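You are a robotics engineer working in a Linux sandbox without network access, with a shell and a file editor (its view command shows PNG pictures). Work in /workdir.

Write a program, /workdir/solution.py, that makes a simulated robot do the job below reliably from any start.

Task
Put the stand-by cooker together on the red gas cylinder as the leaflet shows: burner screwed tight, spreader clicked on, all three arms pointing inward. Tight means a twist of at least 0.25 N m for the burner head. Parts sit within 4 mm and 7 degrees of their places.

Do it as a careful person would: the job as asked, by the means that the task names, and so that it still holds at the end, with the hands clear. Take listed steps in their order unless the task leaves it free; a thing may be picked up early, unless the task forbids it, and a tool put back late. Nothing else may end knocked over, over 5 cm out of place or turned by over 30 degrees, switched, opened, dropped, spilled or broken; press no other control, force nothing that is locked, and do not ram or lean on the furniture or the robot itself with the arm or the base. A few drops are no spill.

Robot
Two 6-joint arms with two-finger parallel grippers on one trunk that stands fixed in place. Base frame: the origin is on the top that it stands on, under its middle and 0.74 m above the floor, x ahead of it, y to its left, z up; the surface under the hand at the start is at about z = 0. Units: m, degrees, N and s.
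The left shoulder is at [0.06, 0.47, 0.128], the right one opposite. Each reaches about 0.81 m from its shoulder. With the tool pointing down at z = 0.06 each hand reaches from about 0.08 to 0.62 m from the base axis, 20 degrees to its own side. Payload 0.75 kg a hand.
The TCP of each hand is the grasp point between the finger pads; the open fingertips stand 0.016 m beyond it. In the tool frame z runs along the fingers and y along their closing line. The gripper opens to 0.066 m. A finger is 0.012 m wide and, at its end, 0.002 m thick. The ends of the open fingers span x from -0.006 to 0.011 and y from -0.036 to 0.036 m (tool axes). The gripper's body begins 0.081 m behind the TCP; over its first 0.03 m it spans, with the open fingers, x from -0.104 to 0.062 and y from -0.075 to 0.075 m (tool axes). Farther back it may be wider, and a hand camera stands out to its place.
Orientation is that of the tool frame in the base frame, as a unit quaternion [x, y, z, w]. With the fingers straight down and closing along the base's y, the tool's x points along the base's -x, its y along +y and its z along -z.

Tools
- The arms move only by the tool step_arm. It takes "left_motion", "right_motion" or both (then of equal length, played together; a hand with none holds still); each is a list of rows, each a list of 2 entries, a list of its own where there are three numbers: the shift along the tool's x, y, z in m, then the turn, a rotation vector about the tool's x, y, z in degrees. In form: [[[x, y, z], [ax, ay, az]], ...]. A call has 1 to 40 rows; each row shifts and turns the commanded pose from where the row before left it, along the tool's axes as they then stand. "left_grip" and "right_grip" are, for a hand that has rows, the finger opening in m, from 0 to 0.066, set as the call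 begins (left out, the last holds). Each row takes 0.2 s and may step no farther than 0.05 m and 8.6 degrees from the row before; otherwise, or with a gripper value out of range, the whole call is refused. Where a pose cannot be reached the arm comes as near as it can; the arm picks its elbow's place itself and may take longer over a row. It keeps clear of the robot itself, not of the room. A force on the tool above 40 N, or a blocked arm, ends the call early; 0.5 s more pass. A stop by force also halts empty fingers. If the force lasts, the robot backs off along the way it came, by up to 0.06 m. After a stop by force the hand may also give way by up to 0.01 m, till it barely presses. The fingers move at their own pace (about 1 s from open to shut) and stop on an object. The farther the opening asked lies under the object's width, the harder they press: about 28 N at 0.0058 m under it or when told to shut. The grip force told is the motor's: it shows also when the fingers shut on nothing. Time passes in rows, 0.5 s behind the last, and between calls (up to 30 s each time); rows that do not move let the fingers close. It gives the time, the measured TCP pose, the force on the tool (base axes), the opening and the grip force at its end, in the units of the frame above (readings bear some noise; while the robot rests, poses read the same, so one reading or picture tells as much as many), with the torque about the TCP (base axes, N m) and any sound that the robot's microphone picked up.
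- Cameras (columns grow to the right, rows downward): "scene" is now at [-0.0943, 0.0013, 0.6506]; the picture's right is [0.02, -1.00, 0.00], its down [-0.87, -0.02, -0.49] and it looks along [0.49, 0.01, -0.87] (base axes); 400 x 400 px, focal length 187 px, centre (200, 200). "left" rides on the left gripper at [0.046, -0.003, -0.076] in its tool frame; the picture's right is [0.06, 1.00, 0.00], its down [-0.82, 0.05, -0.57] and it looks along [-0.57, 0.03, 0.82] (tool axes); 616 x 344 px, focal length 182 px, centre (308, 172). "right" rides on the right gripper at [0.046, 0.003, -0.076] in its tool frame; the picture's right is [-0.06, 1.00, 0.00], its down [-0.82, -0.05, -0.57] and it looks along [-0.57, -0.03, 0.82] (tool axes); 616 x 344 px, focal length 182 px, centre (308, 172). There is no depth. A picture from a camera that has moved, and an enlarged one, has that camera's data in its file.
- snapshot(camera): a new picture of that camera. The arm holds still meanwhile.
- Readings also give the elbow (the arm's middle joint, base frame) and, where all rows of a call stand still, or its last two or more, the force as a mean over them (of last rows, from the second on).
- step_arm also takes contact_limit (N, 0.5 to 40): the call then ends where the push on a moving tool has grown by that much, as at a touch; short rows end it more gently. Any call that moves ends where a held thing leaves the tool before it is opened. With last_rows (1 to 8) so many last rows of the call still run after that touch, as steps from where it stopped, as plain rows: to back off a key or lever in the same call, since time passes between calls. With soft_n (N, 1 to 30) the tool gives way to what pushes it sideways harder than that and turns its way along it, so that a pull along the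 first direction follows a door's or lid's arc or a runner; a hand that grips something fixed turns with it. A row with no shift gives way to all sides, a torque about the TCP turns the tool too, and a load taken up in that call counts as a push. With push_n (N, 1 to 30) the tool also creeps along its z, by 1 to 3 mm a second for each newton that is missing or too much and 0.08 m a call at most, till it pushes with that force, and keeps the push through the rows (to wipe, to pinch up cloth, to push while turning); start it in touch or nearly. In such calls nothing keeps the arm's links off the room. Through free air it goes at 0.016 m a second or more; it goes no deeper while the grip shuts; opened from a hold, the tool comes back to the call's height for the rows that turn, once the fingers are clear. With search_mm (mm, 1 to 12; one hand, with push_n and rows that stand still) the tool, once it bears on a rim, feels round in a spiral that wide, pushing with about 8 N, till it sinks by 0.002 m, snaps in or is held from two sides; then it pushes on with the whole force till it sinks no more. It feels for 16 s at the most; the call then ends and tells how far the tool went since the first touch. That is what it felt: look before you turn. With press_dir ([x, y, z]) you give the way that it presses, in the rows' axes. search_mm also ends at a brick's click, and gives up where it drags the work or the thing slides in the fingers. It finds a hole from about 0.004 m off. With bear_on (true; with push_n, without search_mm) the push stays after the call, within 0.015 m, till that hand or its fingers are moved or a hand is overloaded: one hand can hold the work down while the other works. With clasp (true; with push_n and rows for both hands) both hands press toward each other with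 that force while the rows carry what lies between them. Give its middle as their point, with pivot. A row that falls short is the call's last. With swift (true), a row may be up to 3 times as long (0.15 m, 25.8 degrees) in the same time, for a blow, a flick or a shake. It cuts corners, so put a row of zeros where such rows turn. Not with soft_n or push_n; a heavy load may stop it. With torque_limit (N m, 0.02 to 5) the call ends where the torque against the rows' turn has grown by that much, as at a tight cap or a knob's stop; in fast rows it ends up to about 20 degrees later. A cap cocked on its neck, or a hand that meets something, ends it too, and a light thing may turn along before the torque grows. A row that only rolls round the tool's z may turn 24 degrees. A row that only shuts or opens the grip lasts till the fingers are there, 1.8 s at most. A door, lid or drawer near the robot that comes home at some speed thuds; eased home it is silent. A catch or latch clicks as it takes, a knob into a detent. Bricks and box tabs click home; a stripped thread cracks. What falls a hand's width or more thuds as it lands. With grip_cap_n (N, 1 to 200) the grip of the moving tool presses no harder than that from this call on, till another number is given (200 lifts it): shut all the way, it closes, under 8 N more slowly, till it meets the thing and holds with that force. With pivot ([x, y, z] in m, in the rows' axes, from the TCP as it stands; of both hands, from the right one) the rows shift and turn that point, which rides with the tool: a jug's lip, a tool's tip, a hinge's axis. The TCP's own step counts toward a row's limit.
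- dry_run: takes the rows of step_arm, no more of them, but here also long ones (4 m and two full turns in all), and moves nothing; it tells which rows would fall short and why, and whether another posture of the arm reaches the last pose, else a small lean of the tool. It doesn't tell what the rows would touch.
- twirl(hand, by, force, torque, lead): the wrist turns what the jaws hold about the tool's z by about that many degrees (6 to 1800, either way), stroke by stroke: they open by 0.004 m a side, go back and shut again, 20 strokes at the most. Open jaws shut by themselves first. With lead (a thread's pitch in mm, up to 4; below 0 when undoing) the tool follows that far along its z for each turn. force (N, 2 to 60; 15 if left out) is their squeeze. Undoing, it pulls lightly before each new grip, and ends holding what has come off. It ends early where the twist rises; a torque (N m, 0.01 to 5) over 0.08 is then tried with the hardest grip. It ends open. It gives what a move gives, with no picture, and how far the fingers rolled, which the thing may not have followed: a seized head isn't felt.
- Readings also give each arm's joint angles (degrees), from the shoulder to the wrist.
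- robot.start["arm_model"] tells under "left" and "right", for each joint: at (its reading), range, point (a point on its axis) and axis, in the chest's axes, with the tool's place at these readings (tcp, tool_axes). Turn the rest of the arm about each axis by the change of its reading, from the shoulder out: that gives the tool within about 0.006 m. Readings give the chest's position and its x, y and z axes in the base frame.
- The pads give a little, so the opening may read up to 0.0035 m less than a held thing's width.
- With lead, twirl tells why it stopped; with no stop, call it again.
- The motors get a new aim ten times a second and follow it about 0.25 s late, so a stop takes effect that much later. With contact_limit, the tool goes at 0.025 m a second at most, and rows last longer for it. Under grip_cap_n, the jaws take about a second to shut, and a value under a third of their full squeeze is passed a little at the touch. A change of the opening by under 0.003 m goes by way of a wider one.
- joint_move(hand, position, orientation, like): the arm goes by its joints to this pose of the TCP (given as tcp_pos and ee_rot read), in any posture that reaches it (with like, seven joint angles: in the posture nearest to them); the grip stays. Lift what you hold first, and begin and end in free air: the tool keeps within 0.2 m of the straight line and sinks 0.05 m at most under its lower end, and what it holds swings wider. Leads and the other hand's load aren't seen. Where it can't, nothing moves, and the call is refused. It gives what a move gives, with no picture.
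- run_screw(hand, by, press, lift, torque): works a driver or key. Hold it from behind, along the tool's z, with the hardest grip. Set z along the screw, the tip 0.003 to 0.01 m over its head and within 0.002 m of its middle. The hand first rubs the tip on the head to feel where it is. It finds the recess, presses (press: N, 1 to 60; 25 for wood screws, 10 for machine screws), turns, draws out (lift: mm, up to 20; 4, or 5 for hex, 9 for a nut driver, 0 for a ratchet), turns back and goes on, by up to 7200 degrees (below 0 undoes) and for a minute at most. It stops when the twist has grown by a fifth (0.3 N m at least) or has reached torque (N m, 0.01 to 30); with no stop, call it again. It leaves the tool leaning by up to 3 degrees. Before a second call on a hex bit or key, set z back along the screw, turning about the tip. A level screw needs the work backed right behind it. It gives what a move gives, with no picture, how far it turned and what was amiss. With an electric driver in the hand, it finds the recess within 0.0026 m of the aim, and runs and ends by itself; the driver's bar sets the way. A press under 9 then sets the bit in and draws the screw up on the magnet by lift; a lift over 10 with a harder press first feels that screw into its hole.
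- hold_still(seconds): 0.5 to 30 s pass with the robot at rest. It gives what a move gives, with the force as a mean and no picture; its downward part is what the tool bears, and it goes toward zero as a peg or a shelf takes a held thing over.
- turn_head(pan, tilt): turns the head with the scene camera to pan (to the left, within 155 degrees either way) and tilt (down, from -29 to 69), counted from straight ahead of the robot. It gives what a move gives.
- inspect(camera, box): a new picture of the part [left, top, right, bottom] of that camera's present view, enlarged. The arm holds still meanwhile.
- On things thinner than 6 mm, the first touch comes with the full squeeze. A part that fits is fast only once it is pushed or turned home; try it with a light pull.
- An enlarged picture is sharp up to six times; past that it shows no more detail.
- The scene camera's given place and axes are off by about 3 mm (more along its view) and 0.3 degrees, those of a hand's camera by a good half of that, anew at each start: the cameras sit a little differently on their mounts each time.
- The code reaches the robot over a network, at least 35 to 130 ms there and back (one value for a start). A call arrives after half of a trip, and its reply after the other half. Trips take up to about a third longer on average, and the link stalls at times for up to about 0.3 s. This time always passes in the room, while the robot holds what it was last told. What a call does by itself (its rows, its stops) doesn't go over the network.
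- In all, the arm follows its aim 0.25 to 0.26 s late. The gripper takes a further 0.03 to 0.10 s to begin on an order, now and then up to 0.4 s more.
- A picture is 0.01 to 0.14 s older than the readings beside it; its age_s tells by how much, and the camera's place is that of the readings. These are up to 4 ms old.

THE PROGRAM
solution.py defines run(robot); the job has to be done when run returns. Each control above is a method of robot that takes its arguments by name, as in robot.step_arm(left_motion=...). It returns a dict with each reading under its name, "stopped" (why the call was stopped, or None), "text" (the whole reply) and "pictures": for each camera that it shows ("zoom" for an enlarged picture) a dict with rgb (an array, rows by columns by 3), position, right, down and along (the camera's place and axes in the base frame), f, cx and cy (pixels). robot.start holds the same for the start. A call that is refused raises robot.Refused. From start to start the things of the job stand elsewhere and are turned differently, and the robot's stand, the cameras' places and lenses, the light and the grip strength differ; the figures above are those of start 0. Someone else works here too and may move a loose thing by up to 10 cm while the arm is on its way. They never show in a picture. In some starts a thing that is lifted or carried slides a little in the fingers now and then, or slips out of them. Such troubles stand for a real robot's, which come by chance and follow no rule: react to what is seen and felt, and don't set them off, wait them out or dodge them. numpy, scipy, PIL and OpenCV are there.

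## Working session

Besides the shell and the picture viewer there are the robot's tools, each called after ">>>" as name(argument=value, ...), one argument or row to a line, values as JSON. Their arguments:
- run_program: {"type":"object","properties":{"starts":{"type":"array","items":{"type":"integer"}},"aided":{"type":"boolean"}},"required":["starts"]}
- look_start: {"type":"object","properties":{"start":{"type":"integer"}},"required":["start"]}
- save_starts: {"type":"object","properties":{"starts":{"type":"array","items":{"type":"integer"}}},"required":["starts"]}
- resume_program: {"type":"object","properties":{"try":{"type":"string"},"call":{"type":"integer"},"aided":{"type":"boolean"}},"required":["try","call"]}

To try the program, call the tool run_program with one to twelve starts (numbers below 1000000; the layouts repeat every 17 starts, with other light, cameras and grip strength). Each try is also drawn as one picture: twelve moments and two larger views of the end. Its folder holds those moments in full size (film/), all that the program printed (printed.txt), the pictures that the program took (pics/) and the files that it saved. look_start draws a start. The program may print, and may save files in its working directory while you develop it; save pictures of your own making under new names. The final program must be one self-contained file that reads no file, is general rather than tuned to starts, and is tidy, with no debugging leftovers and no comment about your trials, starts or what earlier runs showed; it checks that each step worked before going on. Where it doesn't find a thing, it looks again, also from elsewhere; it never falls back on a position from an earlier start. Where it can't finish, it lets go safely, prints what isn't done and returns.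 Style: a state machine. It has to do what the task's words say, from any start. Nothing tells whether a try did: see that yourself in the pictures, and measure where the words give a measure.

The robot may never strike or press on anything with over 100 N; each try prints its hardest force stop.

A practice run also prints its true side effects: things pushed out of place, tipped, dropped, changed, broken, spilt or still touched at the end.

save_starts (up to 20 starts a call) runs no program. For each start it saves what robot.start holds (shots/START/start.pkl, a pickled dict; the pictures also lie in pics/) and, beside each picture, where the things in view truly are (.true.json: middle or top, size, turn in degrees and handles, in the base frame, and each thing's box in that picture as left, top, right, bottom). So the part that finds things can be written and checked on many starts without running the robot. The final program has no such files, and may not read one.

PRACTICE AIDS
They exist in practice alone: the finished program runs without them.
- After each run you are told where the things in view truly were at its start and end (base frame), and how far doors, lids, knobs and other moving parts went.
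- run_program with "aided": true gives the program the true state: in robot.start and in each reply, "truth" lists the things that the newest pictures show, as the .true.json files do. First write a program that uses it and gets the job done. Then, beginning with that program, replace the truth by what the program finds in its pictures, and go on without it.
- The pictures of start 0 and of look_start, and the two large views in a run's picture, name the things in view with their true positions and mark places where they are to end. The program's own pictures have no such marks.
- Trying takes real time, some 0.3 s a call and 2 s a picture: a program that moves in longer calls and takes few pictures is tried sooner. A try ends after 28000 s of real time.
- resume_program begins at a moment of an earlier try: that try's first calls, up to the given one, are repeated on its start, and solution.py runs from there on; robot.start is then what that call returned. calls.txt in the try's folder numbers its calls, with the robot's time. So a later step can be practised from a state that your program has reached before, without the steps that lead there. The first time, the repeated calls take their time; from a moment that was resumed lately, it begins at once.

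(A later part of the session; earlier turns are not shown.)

View /tmp/g.png

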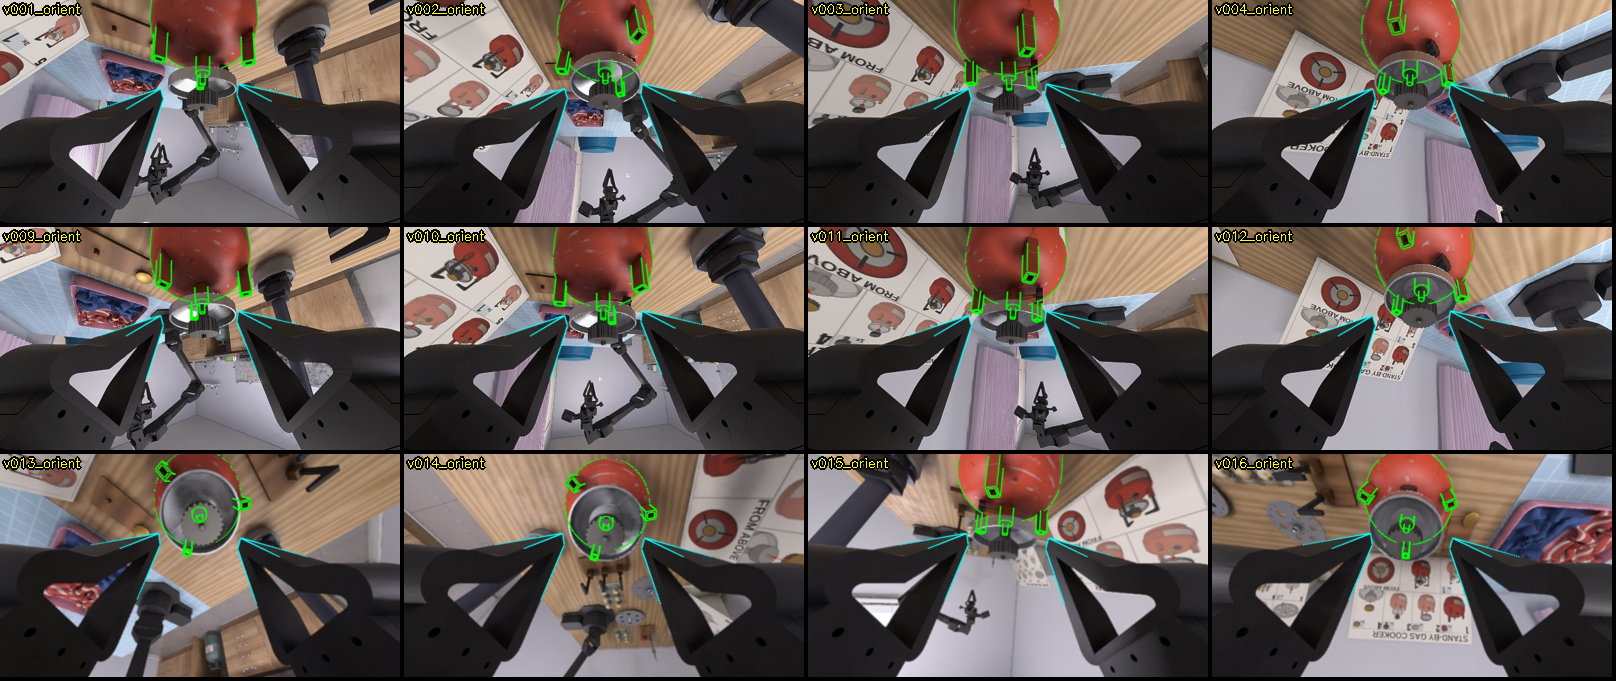

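```bash
cd /workdir; ls; ls dev; wc -l dev/p*.py dev/x*.py; cat dev/build.sh
```

```text
dev
pics
runs
shots
solution.py
start0
all.py
base.py
build.sh
e1.py
e2.py
e3.py
e4.py
e5.py
ed.py
h0.py
lg.sh
mont.py
old
p10_geom.py
p20_shape.py
p30_parts.py
p40_fit.py
p50_kin.py
p60_hand.py
p70_plan.py
p80_scene.py
p90_moves.py
p95_job.py
snap.py
t_det.py
t_det2.py
t_det3.py
t_det4.py
t_plan.py
t_reach.py
t_tune.py
t_tune2.py
t_tune3.py
util.py
vs.py
x0.py
x1.py
x2.py
x3.py
x4.py
x5.py
xlog.py
xres.py
    97 dev/p10_geom.py
   174 dev/p20_shape.py
    79 dev/p30_parts.py
   304 dev/p40_fit.py
    60 dev/p50_kin.py
   230 dev/p60_hand.py
    81 dev/p70_plan.py
   238 dev/p80_scene.py
   133 dev/p90_moves.py
   342 dev/p95_job.py
    81 dev/x0.py
   112 dev/x1.py
    37 dev/x2.py
    26 dev/x3.py
    34 dev/x4.py
    11 dev/x5.py
   121 dev/xlog.py
     1 dev/xres.py
  2161 total
#!/bin/bash
cd /workdir; cat dev/p[0-9]*_*.py "$@" > solution.py; python3 -c "import ast;ast.parse(open('solution.py').read())"
```

```bash
cd /workdir/dev; cat p10_geom.py p20_shape.py p30_parts.py
```

```text
"""Puts the stand-by gas cooker together: wind shield, burner head, flame spreader, three arms.

The program is a state machine (see Job).  Parts and hands are located by fitting the outlines of
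their shapes to the edges in the pictures of the three cameras.  Lengths are in metres.
"""
import heapq
import itertools
import re
from collections import Counter, namedtuple

import cv2
import numpy as np
from scipy.optimize import least_squares
from scipy.spatial import ConvexHull
from scipy.spatial.transform import Rotation

MM = 0.001
DEG = np.pi / 180
UP = np.array([0.0, 0.0, 1.0])


# ---------------------------------------------------------------------------- poses

def pose(p=(0, 0, 0), rotvec=(0, 0, 0)):
    T = np.eye(4)
    T[:3, :3] = cv2.Rodrigues(np.array(rotvec, float))[0]
    T[:3, 3] = p
    return T


def shift(x=0.0, y=0.0, z=0.0):
    return pose((x, y, z))


def turn(axis, degrees):
    return pose(rotvec=np.eye(3)['xyz'.index(axis)] * degrees * DEG)


def inv(T):
    U = np.eye(4)
    U[:3, :3] = T[:3, :3].T
    U[:3, 3] = -T[:3, :3].T @ T[:3, 3]
    return U


def apply(T, points):
    return np.asarray(points) @ T[:3, :3].T + T[:3, 3]


def rotvec(T):
    return Rotation.from_matrix(T[:3, :3]).as_rotvec()


def unit(v):
    return v / (np.linalg.norm(v, axis=-1, keepdims=True) + 1e-12)


def dot(a, b):
    return (a * b).sum(-1)


def angle(a, b):
    return np.arccos(np.clip(dot(unit(a), unit(b)), -1, 1)) / DEG


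def heading(v):
    return np.arctan2(v[1], v[0]) / DEG


def wrap(degrees, period=360):
    return (degrees + period / 2) % period - period / 2


def aligning(a, b):
    """The least rotation that takes direction a to direction b."""
    axis = np.cross(a, b)
    if np.linalg.norm(axis) < 1e-9:
        axis = np.cross(a, [0.6, 0.8, 0.1])
    return pose(rotvec=unit(axis) * angle(a, b) * DEG)


def about(point, T):
    """The rotation T, made about a point."""
    return pose(point) @ T @ pose(-np.asarray(point))


def gap(A, B):
    """Distance and angle (degrees) between two poses."""
    return np.linalg.norm(A[:3, 3] - B[:3, 3]), np.linalg.norm(rotvec(inv(A) @ B)) / DEG


def between(A, B, share):
    T = A @ pose(rotvec=rotvec(inv(A) @ B) * share)
    T[:3, 3] = A[:3, 3] + share * (B[:3, 3] - A[:3, 3])
    return T


# ---------------------------------------------------------------------------- shapes

# The way in which the colour changes on stepping from the background onto a part.
ANY, RED, DARK, BRASS, GREY = (0, 0, 0), (0.8, -0.5, -0.3), (-0.6, -0.6, -0.6), (0.3, 0.4, -0.85), (-0.85, -0.1, 0.5)
# Hues, as the ranges of log(red / green) and log(green / blue).
GREY_HUE, BRASS_HUE = ((-0.2, 0.25), (-0.15, 0.19)), ((0.0, 0.5), (0.45, 2.0))


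class Shape:
    """A solid, kept as triangles (what it hides), sharp edges and turned faces (its outline) and blocks."""

    def __init__(self, hue=None):
        self.hue = hue
        self.triangles = np.zeros((0, 3, 3))
        self.edges = np.zeros((0, 17))  # point, tangent, two face normals, tone, convex, weight
        self.turned = []
        self.blocks = []

    def block(self, z0, z1, a=0.0, b=0.0, r=0.0, T=np.eye(4), wall=np.inf):
        """Adds room (mm) to keep out of: a box of half sides a and b, grown by r round its z; solid, or just a wall."""
        self.blocks.append((T @ shift(z=(z0 + z1) / 2 * MM), np.array([a, b, (z1 - z0) / 2]) * MM, r * MM, wall * MM))
        return self

    @property
    def corners(self):
        return self.triangles.reshape(-1, 3)

    @property
    def middle(self):
        return (self.corners.min(0) + self.corners.max(0)) / 2

    @property
    def skin(self):
        """Points spread over the solid's edges."""
        return self.edges[np.unique(np.round(self.edges[:, :3] / 0.012), axis=0, return_index=True)[1], :3]

    def add(self, other, T):
        """Adds another shape at a pose."""
        self.triangles = np.vstack([self.triangles, apply(T, other.triangles)])
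        e = other.edges
        self._add_edges(T, e[:, :3], e[:, 3:6], e[:, 6:9], e[:, 9:12], e[:, 12:15], e[:, 15:16], e[:, 16:])
        self.turned += [(T @ place, *rest) for place, *rest in other.turned]
        self.blocks += [(T @ place, *rest) for place, *rest in other.blocks]
        return self

    def _add_edges(self, T, points, tangents, n1, n2, tone, convex, weight):
        R, rows = T[:3, :3].T, np.ones((len(points), 1))
        self.edges = np.vstack([self.edges, np.hstack([
            apply(T, points), rows * tangents @ R, rows * n1 @ R, rows * n2 @ R,
            rows * tone, rows * convex, rows * weight])])

    def _add_line(self, T, a, b, n1, n2, tone, convex, weight, step):
        count = max(1, round(np.linalg.norm(b - a) / (step * MM)))
        s = (np.arange(count)[:, None] + 1) / (count + 1)
        self._add_edges(T, a + s * (b - a), unit(b - a), n1, n2, tone, convex, weight)

    def _add_quads(self, T, a, b, c, d):
        quads = apply(T, np.stack([a, b, c, d], -2).reshape(-1, 4, 3))
        self.triangles = np.vstack([self.triangles, quads[:, [0, 1, 2]], quads[:, [0, 2, 3]]])

    def lathe(self, profile, tone, T=np.eye(4), step=1.5, weight=1.0, sides=24):
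        """Adds a turned solid.  The profile (radius, height in mm) has the solid on its left."""
        profile = np.array(profile, float) * MM
        along = unit(np.diff(profile, axis=0))
        normals = along[:, ::-1] * [1, -1]

        def swept(rz, phi):
            return np.stack([rz[0] * np.cos(phi), rz[0] * np.sin(phi), rz[1] + 0 * phi], -1)

        rings = np.array([swept(p, np.linspace(0, 2 * np.pi, sides + 1)) for p in profile])
        self._add_quads(T, rings[:-1, :-1], rings[:-1, 1:], rings[1:, 1:], rings[1:, :-1])
        first, last = normals.copy(), normals.copy()
        for i in range(1, len(profile) - 1):
            if angle(normals[i - 1], normals[i]) < 25:
                last[i - 1] = first[i] = unit(normals[i - 1] + normals[i])
                continue
            phi = np.linspace(0, 2 * np.pi, max(20, int(2 * np.pi * profile[i, 0] / (step * MM))), endpoint=False)
            self._add_edges(T, swept(profile[i], phi), swept((1, 0), phi + np.pi / 2), swept(normals[i - 1], phi),
                            swept(normals[i], phi), tone, along[i] @ normals[i - 1] < 0, weight)
        samples = []
        for i in range(len(along)):
            count = max(1, round(np.linalg.norm(profile[i + 1] - profile[i]) / (0.05 * step * MM)))
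            s = (np.arange(count)[:, None] + 0.5) / count
            samples.append(np.hstack([profile[i] * (1 - s) + profile[i + 1] * s, first[i] * (1 - s) + last[i] * s]))
        self.turned.append((T, np.vstack(samples), tone, weight, step * MM))
        return self

    def prism(self, polygon, z0, z1, tone, T=np.eye(4), step=1.5, weight=1.0, caps=(0, 1), lid=None):
        """Adds a polygon (mm; solid on its left, seen whole from its first corner) drawn out along z.

        caps tells which ends have edges; a lid (a second polygon) makes the far end a ring."""
        low, high = (np.c_[polygon, np.full(len(polygon), z)] * MM for z in (z0, z1))
        low2, high2 = np.roll(low, -1, 0), np.roll(high, -1, 0)
        self._add_quads(T, low, low2, high2, high)
        if lid is None:
            for ring, ring2 in ((low, low2), (high, high2)):
                self._add_quads(T, ring, ring2, 0 * ring + ring[0], 0 * ring + ring[0])
        elif len(lid):
            inner = np.c_[lid, np.full(len(lid), z1)] * MM
            self._add_quads(T, high, high2, np.roll(inner, -1, 0), inner)
        along = unit(low2 - low)
        normals = np.cross(along, UP)

        for i in range(len(polygon)):
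            if angle(normals[i - 1], normals[i]) > 25:
                self._add_line(T, low[i], high[i], normals[i - 1], normals[i], tone, along[i] @ normals[i - 1] < 0, weight, step)
            if 0 in caps:
                self._add_line(T, low[i], low2[i], normals[i], -UP, tone, True, weight, step)
            if 1 in caps:
                self._add_line(T, high[i], high2[i], normals[i], UP, tone, True, weight, step)
        return self

    def hull(self, corners, tone, step=1.5, weight=1.0):
        """Adds the convex solid round some corners (mm)."""
        hull = ConvexHull(np.array(corners, float) * MM)
        self.triangles = np.vstack([self.triangles, hull.points[hull.simplices]])
        for i, neighbours in enumerate(hull.neighbors):
            for k, j in enumerate(neighbours):
                n1, n2 = hull.equations[[i, j], :3]
                if i < j and angle(n1, n2) > 25 and weight:
                    a, b = hull.points[np.delete(hull.simplices[i], k)]
                    self._add_line(np.eye(4), a, b, n1, n2, tone, True, weight, step)
        return self

    def outline(self, eye):
        """The edges that face an eye: points, normals of their sight planes, tones and weights."""
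        points, tangents, n1, n2, tones = (self.edges[:, k:k + 3] for k in range(0, 15, 3))
        convex, sight = self.edges[:, 15] > 0, unit(eye - points)
        front1, front2 = dot(n1, sight) > 0, dot(n2, sight) > 0
        planes = unit(np.cross(tangents, sight))
        planes *= np.where(dot(planes, n1 + n2) < 0, -1, 1)[:, None]
        rim = front1 != front2
        rows = [np.hstack([points, planes, tones * rim[:, None], self.edges[:, 16:] * np.where(rim, 1, 0.6)[:, None]])
                [np.where(convex, front1 | front2, front1 & front2)]]
        for T, samples, tone, weight, step in self.turned:
            x, y, z = apply(inv(T), eye)
            r, h, nr, nz = samples.T
            cos = (nr * r + nz * (h - z)) / (np.maximum(nr, 1e-9) * np.hypot(x, y) + 1e-12)
            r, h, nr, nz, cos = np.vstack([samples.T, cos])[:, (np.abs(cos) < 1) & (nr > 0.01)]
            half = np.arccos(cos)
            strides = np.sqrt(np.diff(r) ** 2 + np.diff(h) ** 2 + (np.diff(half) * r[1:]) ** 2)
            spaced = np.nonzero(np.diff(np.round(np.cumsum(np.minimum(strides / step, 1)))))[0]
            r, h, nr, nz, half = (values[spaced] for values in (r, h, nr, nz, half))
            for side in (-1, 1):
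                phi = np.arctan2(y, x) + side * half
                c, s, ones = np.cos(phi), np.sin(phi), np.ones((len(phi), 1))
                rows.append(np.hstack([apply(T, np.c_[r * c, r * s, h]), unit(np.c_[nr * c, nr * s, nz]) @ T[:3, :3].T,
                                       ones * tone, ones * weight]))
        rows = np.vstack(rows)
        return rows[rows[:, 9] > 0]


def rectangle(a, b):
    return [(-a, -b), (a, -b), (a, b), (-a, b)]


def hidden(points, triangles, margin=2 * MM):
    """Which points lie behind a triangle; both are in the frame of a camera."""
    triangles = triangles[triangles[:, :, 2].min(1) > 0.005]
    flat = (triangles[:, :, :2] / triangles[:, :, 2:]).astype(np.float32)
    spots = (points[:, :2] / points[:, 2:]).astype(np.float32)
    low, high = flat.min(1), flat.max(1)
    i, j = np.nonzero((spots[:, :1] >= low[:, 0]) & (spots[:, :1] <= high[:, 0])
                      & (spots[:, 1:] >= low[:, 1]) & (spots[:, 1:] <= high[:, 1]))
    arms = flat[j] - spots[i, None]
    areas = arms[:, [1, 2, 0], 0] * arms[:, [2, 0, 1], 1] - arms[:, [1, 2, 0], 1] * arms[:, [2, 0, 1], 0]
    total = areas.sum(1, keepdims=True)
    shares = areas / np.where(np.abs(total) < 1e-12, np.nan, total)
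    covers = (shares > -1e-4).all(1) & (dot(shares, 1 / triangles[j, :, 2]) * (points[i, 2] - margin) > 1)
    result = np.zeros(len(points), bool)
    result[i[covers]] = True
    return result


def make_cylinder():
    body = [(56, 14.4), (68, 17.8), (77.5, 22.1), (85.8, 25.9), (89.6, 33.1), (91, 42), (90.7, 85), (88.9, 96.4),
            (84.4, 104.5), (77.5, 111.4), (68.2, 117.5), (55.9, 121.6), (41.4, 124.9), (24, 126.8), (0, 127.5)]
    s = Shape().lathe(body, RED, step=2.5, weight=0.5, sides=32)
    s.lathe([(12, 126), (12, 158), (0, 158)], ANY, sides=12).lathe([(4.6, 158), (4.3, 178), (0, 178)], ANY, sides=8)
    s.block(0, 102, r=90).block(0, 115, r=78).block(0, 126, r=56).block(0, 154, r=58).block(0, 178, r=12)
    for k in range(3):
        T = turn('z', 120 * k) @ shift(75 * MM)
        s.prism(rectangle(8.2, 7), 116, 158, RED, T, caps=(1,), lid=rectangle(5.5, 4.5)).block(100, 158, 8, 7, T=T)
        s.prism(rectangle(5.5, 4.5)[::-1], 157, 158, ANY, T, caps=(1,), lid=(), weight=1.5)
    return s


def make_shield():
    profile = [(6, 0), (28.5, 0), (56, 19), (56, 33), (54, 33), (54, 20), (28, 2), (6, 2), (6, 0)]
    return Shape(GREY_HUE).lathe(profile, GREY, step=2.5, sides=32).block(0, 12, r=42).block(10, 33, r=56, wall=4)


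def make_head():
    profile = [(0, 0), (9.7, 0), (9.7, 25), (26, 37), (26, 57), (4, 57), (4, 63), (0, 63)]
    return Shape(GREY_HUE).lathe(profile, GREY).block(0, 63, r=4).block(0, 30, r=12).block(30, 57, r=24)


def make_spreader():
    s = Shape(BRASS_HUE).lathe([(0, 0), (20.4, 0), (20.4, 8.7)], BRASS, weight=0.5).block(0, 12, r=22)
    return s.lathe([(0, 8.7), (21.9, 8.7), (21.9, 11.6), (0, 11.6)], BRASS)


def make_arm():
    """A pot support arm: its foot at the origin, its bar along x."""
    profile = [(5, 94.5), (12.5, 101.3), (42, 106), (42, 115), (-1.7, 115), (-5, 111.7), (-5, 0), (5, 0)]
    s = Shape().prism(profile, -4, 4, DARK, turn('x', 90))
    return s.block(0, 115, 5, 4).block(103, 115, 23.5, 4, T=shift(18.5 * MM))


def make_holder():
    T = shift(14 * MM)
    s = Shape().prism(rectangle(45.7, 85.7), 0, 12, ANY, T, step=4, weight=0.5).block(0, 12, 45, 85, T=T)
    for y in (-55, 0, 55):
        T = shift(y=y * MM)
        s.prism(rectangle(11, 10), 12, 51, ANY, T, step=2.5, weight=0.5, caps=(1,), lid=rectangle(5.5, 4.5))
        s.block(0, 51, 11, 10, T=T)
    return s


def make_leaflet():
    """The leaflet's printed face, leaning back from its foot; other leaflets may stand beside it."""
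    T = turn('y', 20)
    return Shape().prism(rectangle(0.5, 210), 0, 282, ANY, T, step=8).block(0, 290, 100, 700, T=T @ shift(0.1))


def make_stand():
    """The robot's own fixed parts: the head's pole and the arms' bases."""
    s = Shape().block(0, 700, r=30).block(0, 70, r=50)
    for y in (-0.47, 0.47):
        s.block(0, 150, r=60, T=shift(0.06, y)).block(0, 20, r=95, T=shift(0.06, y))
    return s


def make_fingers(width):
    s = Shape()
    tip = [(-2.2, 0.3, 1.3, 16.5), (7.9, 0.3, 1.3, 16.5), (19.4, 2.8, 21.4, -37), (-18.4, 3.9, 21.4, -37)]
    root = [(20, 4, 26, -36), (-19, 4, 23, -37), (27, 5, 29, -42), (27, 5, 29, -52), (-26, 5, 29, -52), (20, 6, 27, -72), (-20, 6, 27, -72)]
    for side, (corners, weight) in itertools.product((-1, 1), ((tip, 1), (root, 0))):
        s.hull([(x, side * (y + width / 2 / MM), z) for x, *ys, z in corners for y in ys], DARK, 1.0, weight)
    s.edges = s.edges[s.edges[:, 2] > -30 * MM]
    return s


def hand_balls(width):
    """Balls (x, y, z, radius) in the tool's frame that take in the fingers, the gripper and its cameras."""
    levels = [(16, -3, 8, 2), (3, -7, 11, 6), (-10, -10, 14, 11), (-23, -14, 17, 16), (-37, -19, 20, 23), (-50, -26, 27, 29), (-68, -20, 20, 27)]
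    fingers = [(x, side * (width / 2 / MM + y), z, 0) for z, x0, x1, thick in levels
               for x in (x0, (x0 + x1) / 2, x1) for y in (thick / 6, thick) for side in (-1, 1)]
    rail = [(0, y, -92, 21) for y in range(-60, 61, 20)]
    cameras = [(50, 0, -84, 14), (30, 0, -88, 10), (-80, -12, -120, 25), (-80, 12, -120, 25), (-45, 0, -130, 22)]
    return np.array(fingers + rail + cameras + [(0, 0, z, 36) for z in (-120, -145, -170, -200)]) * MM
```

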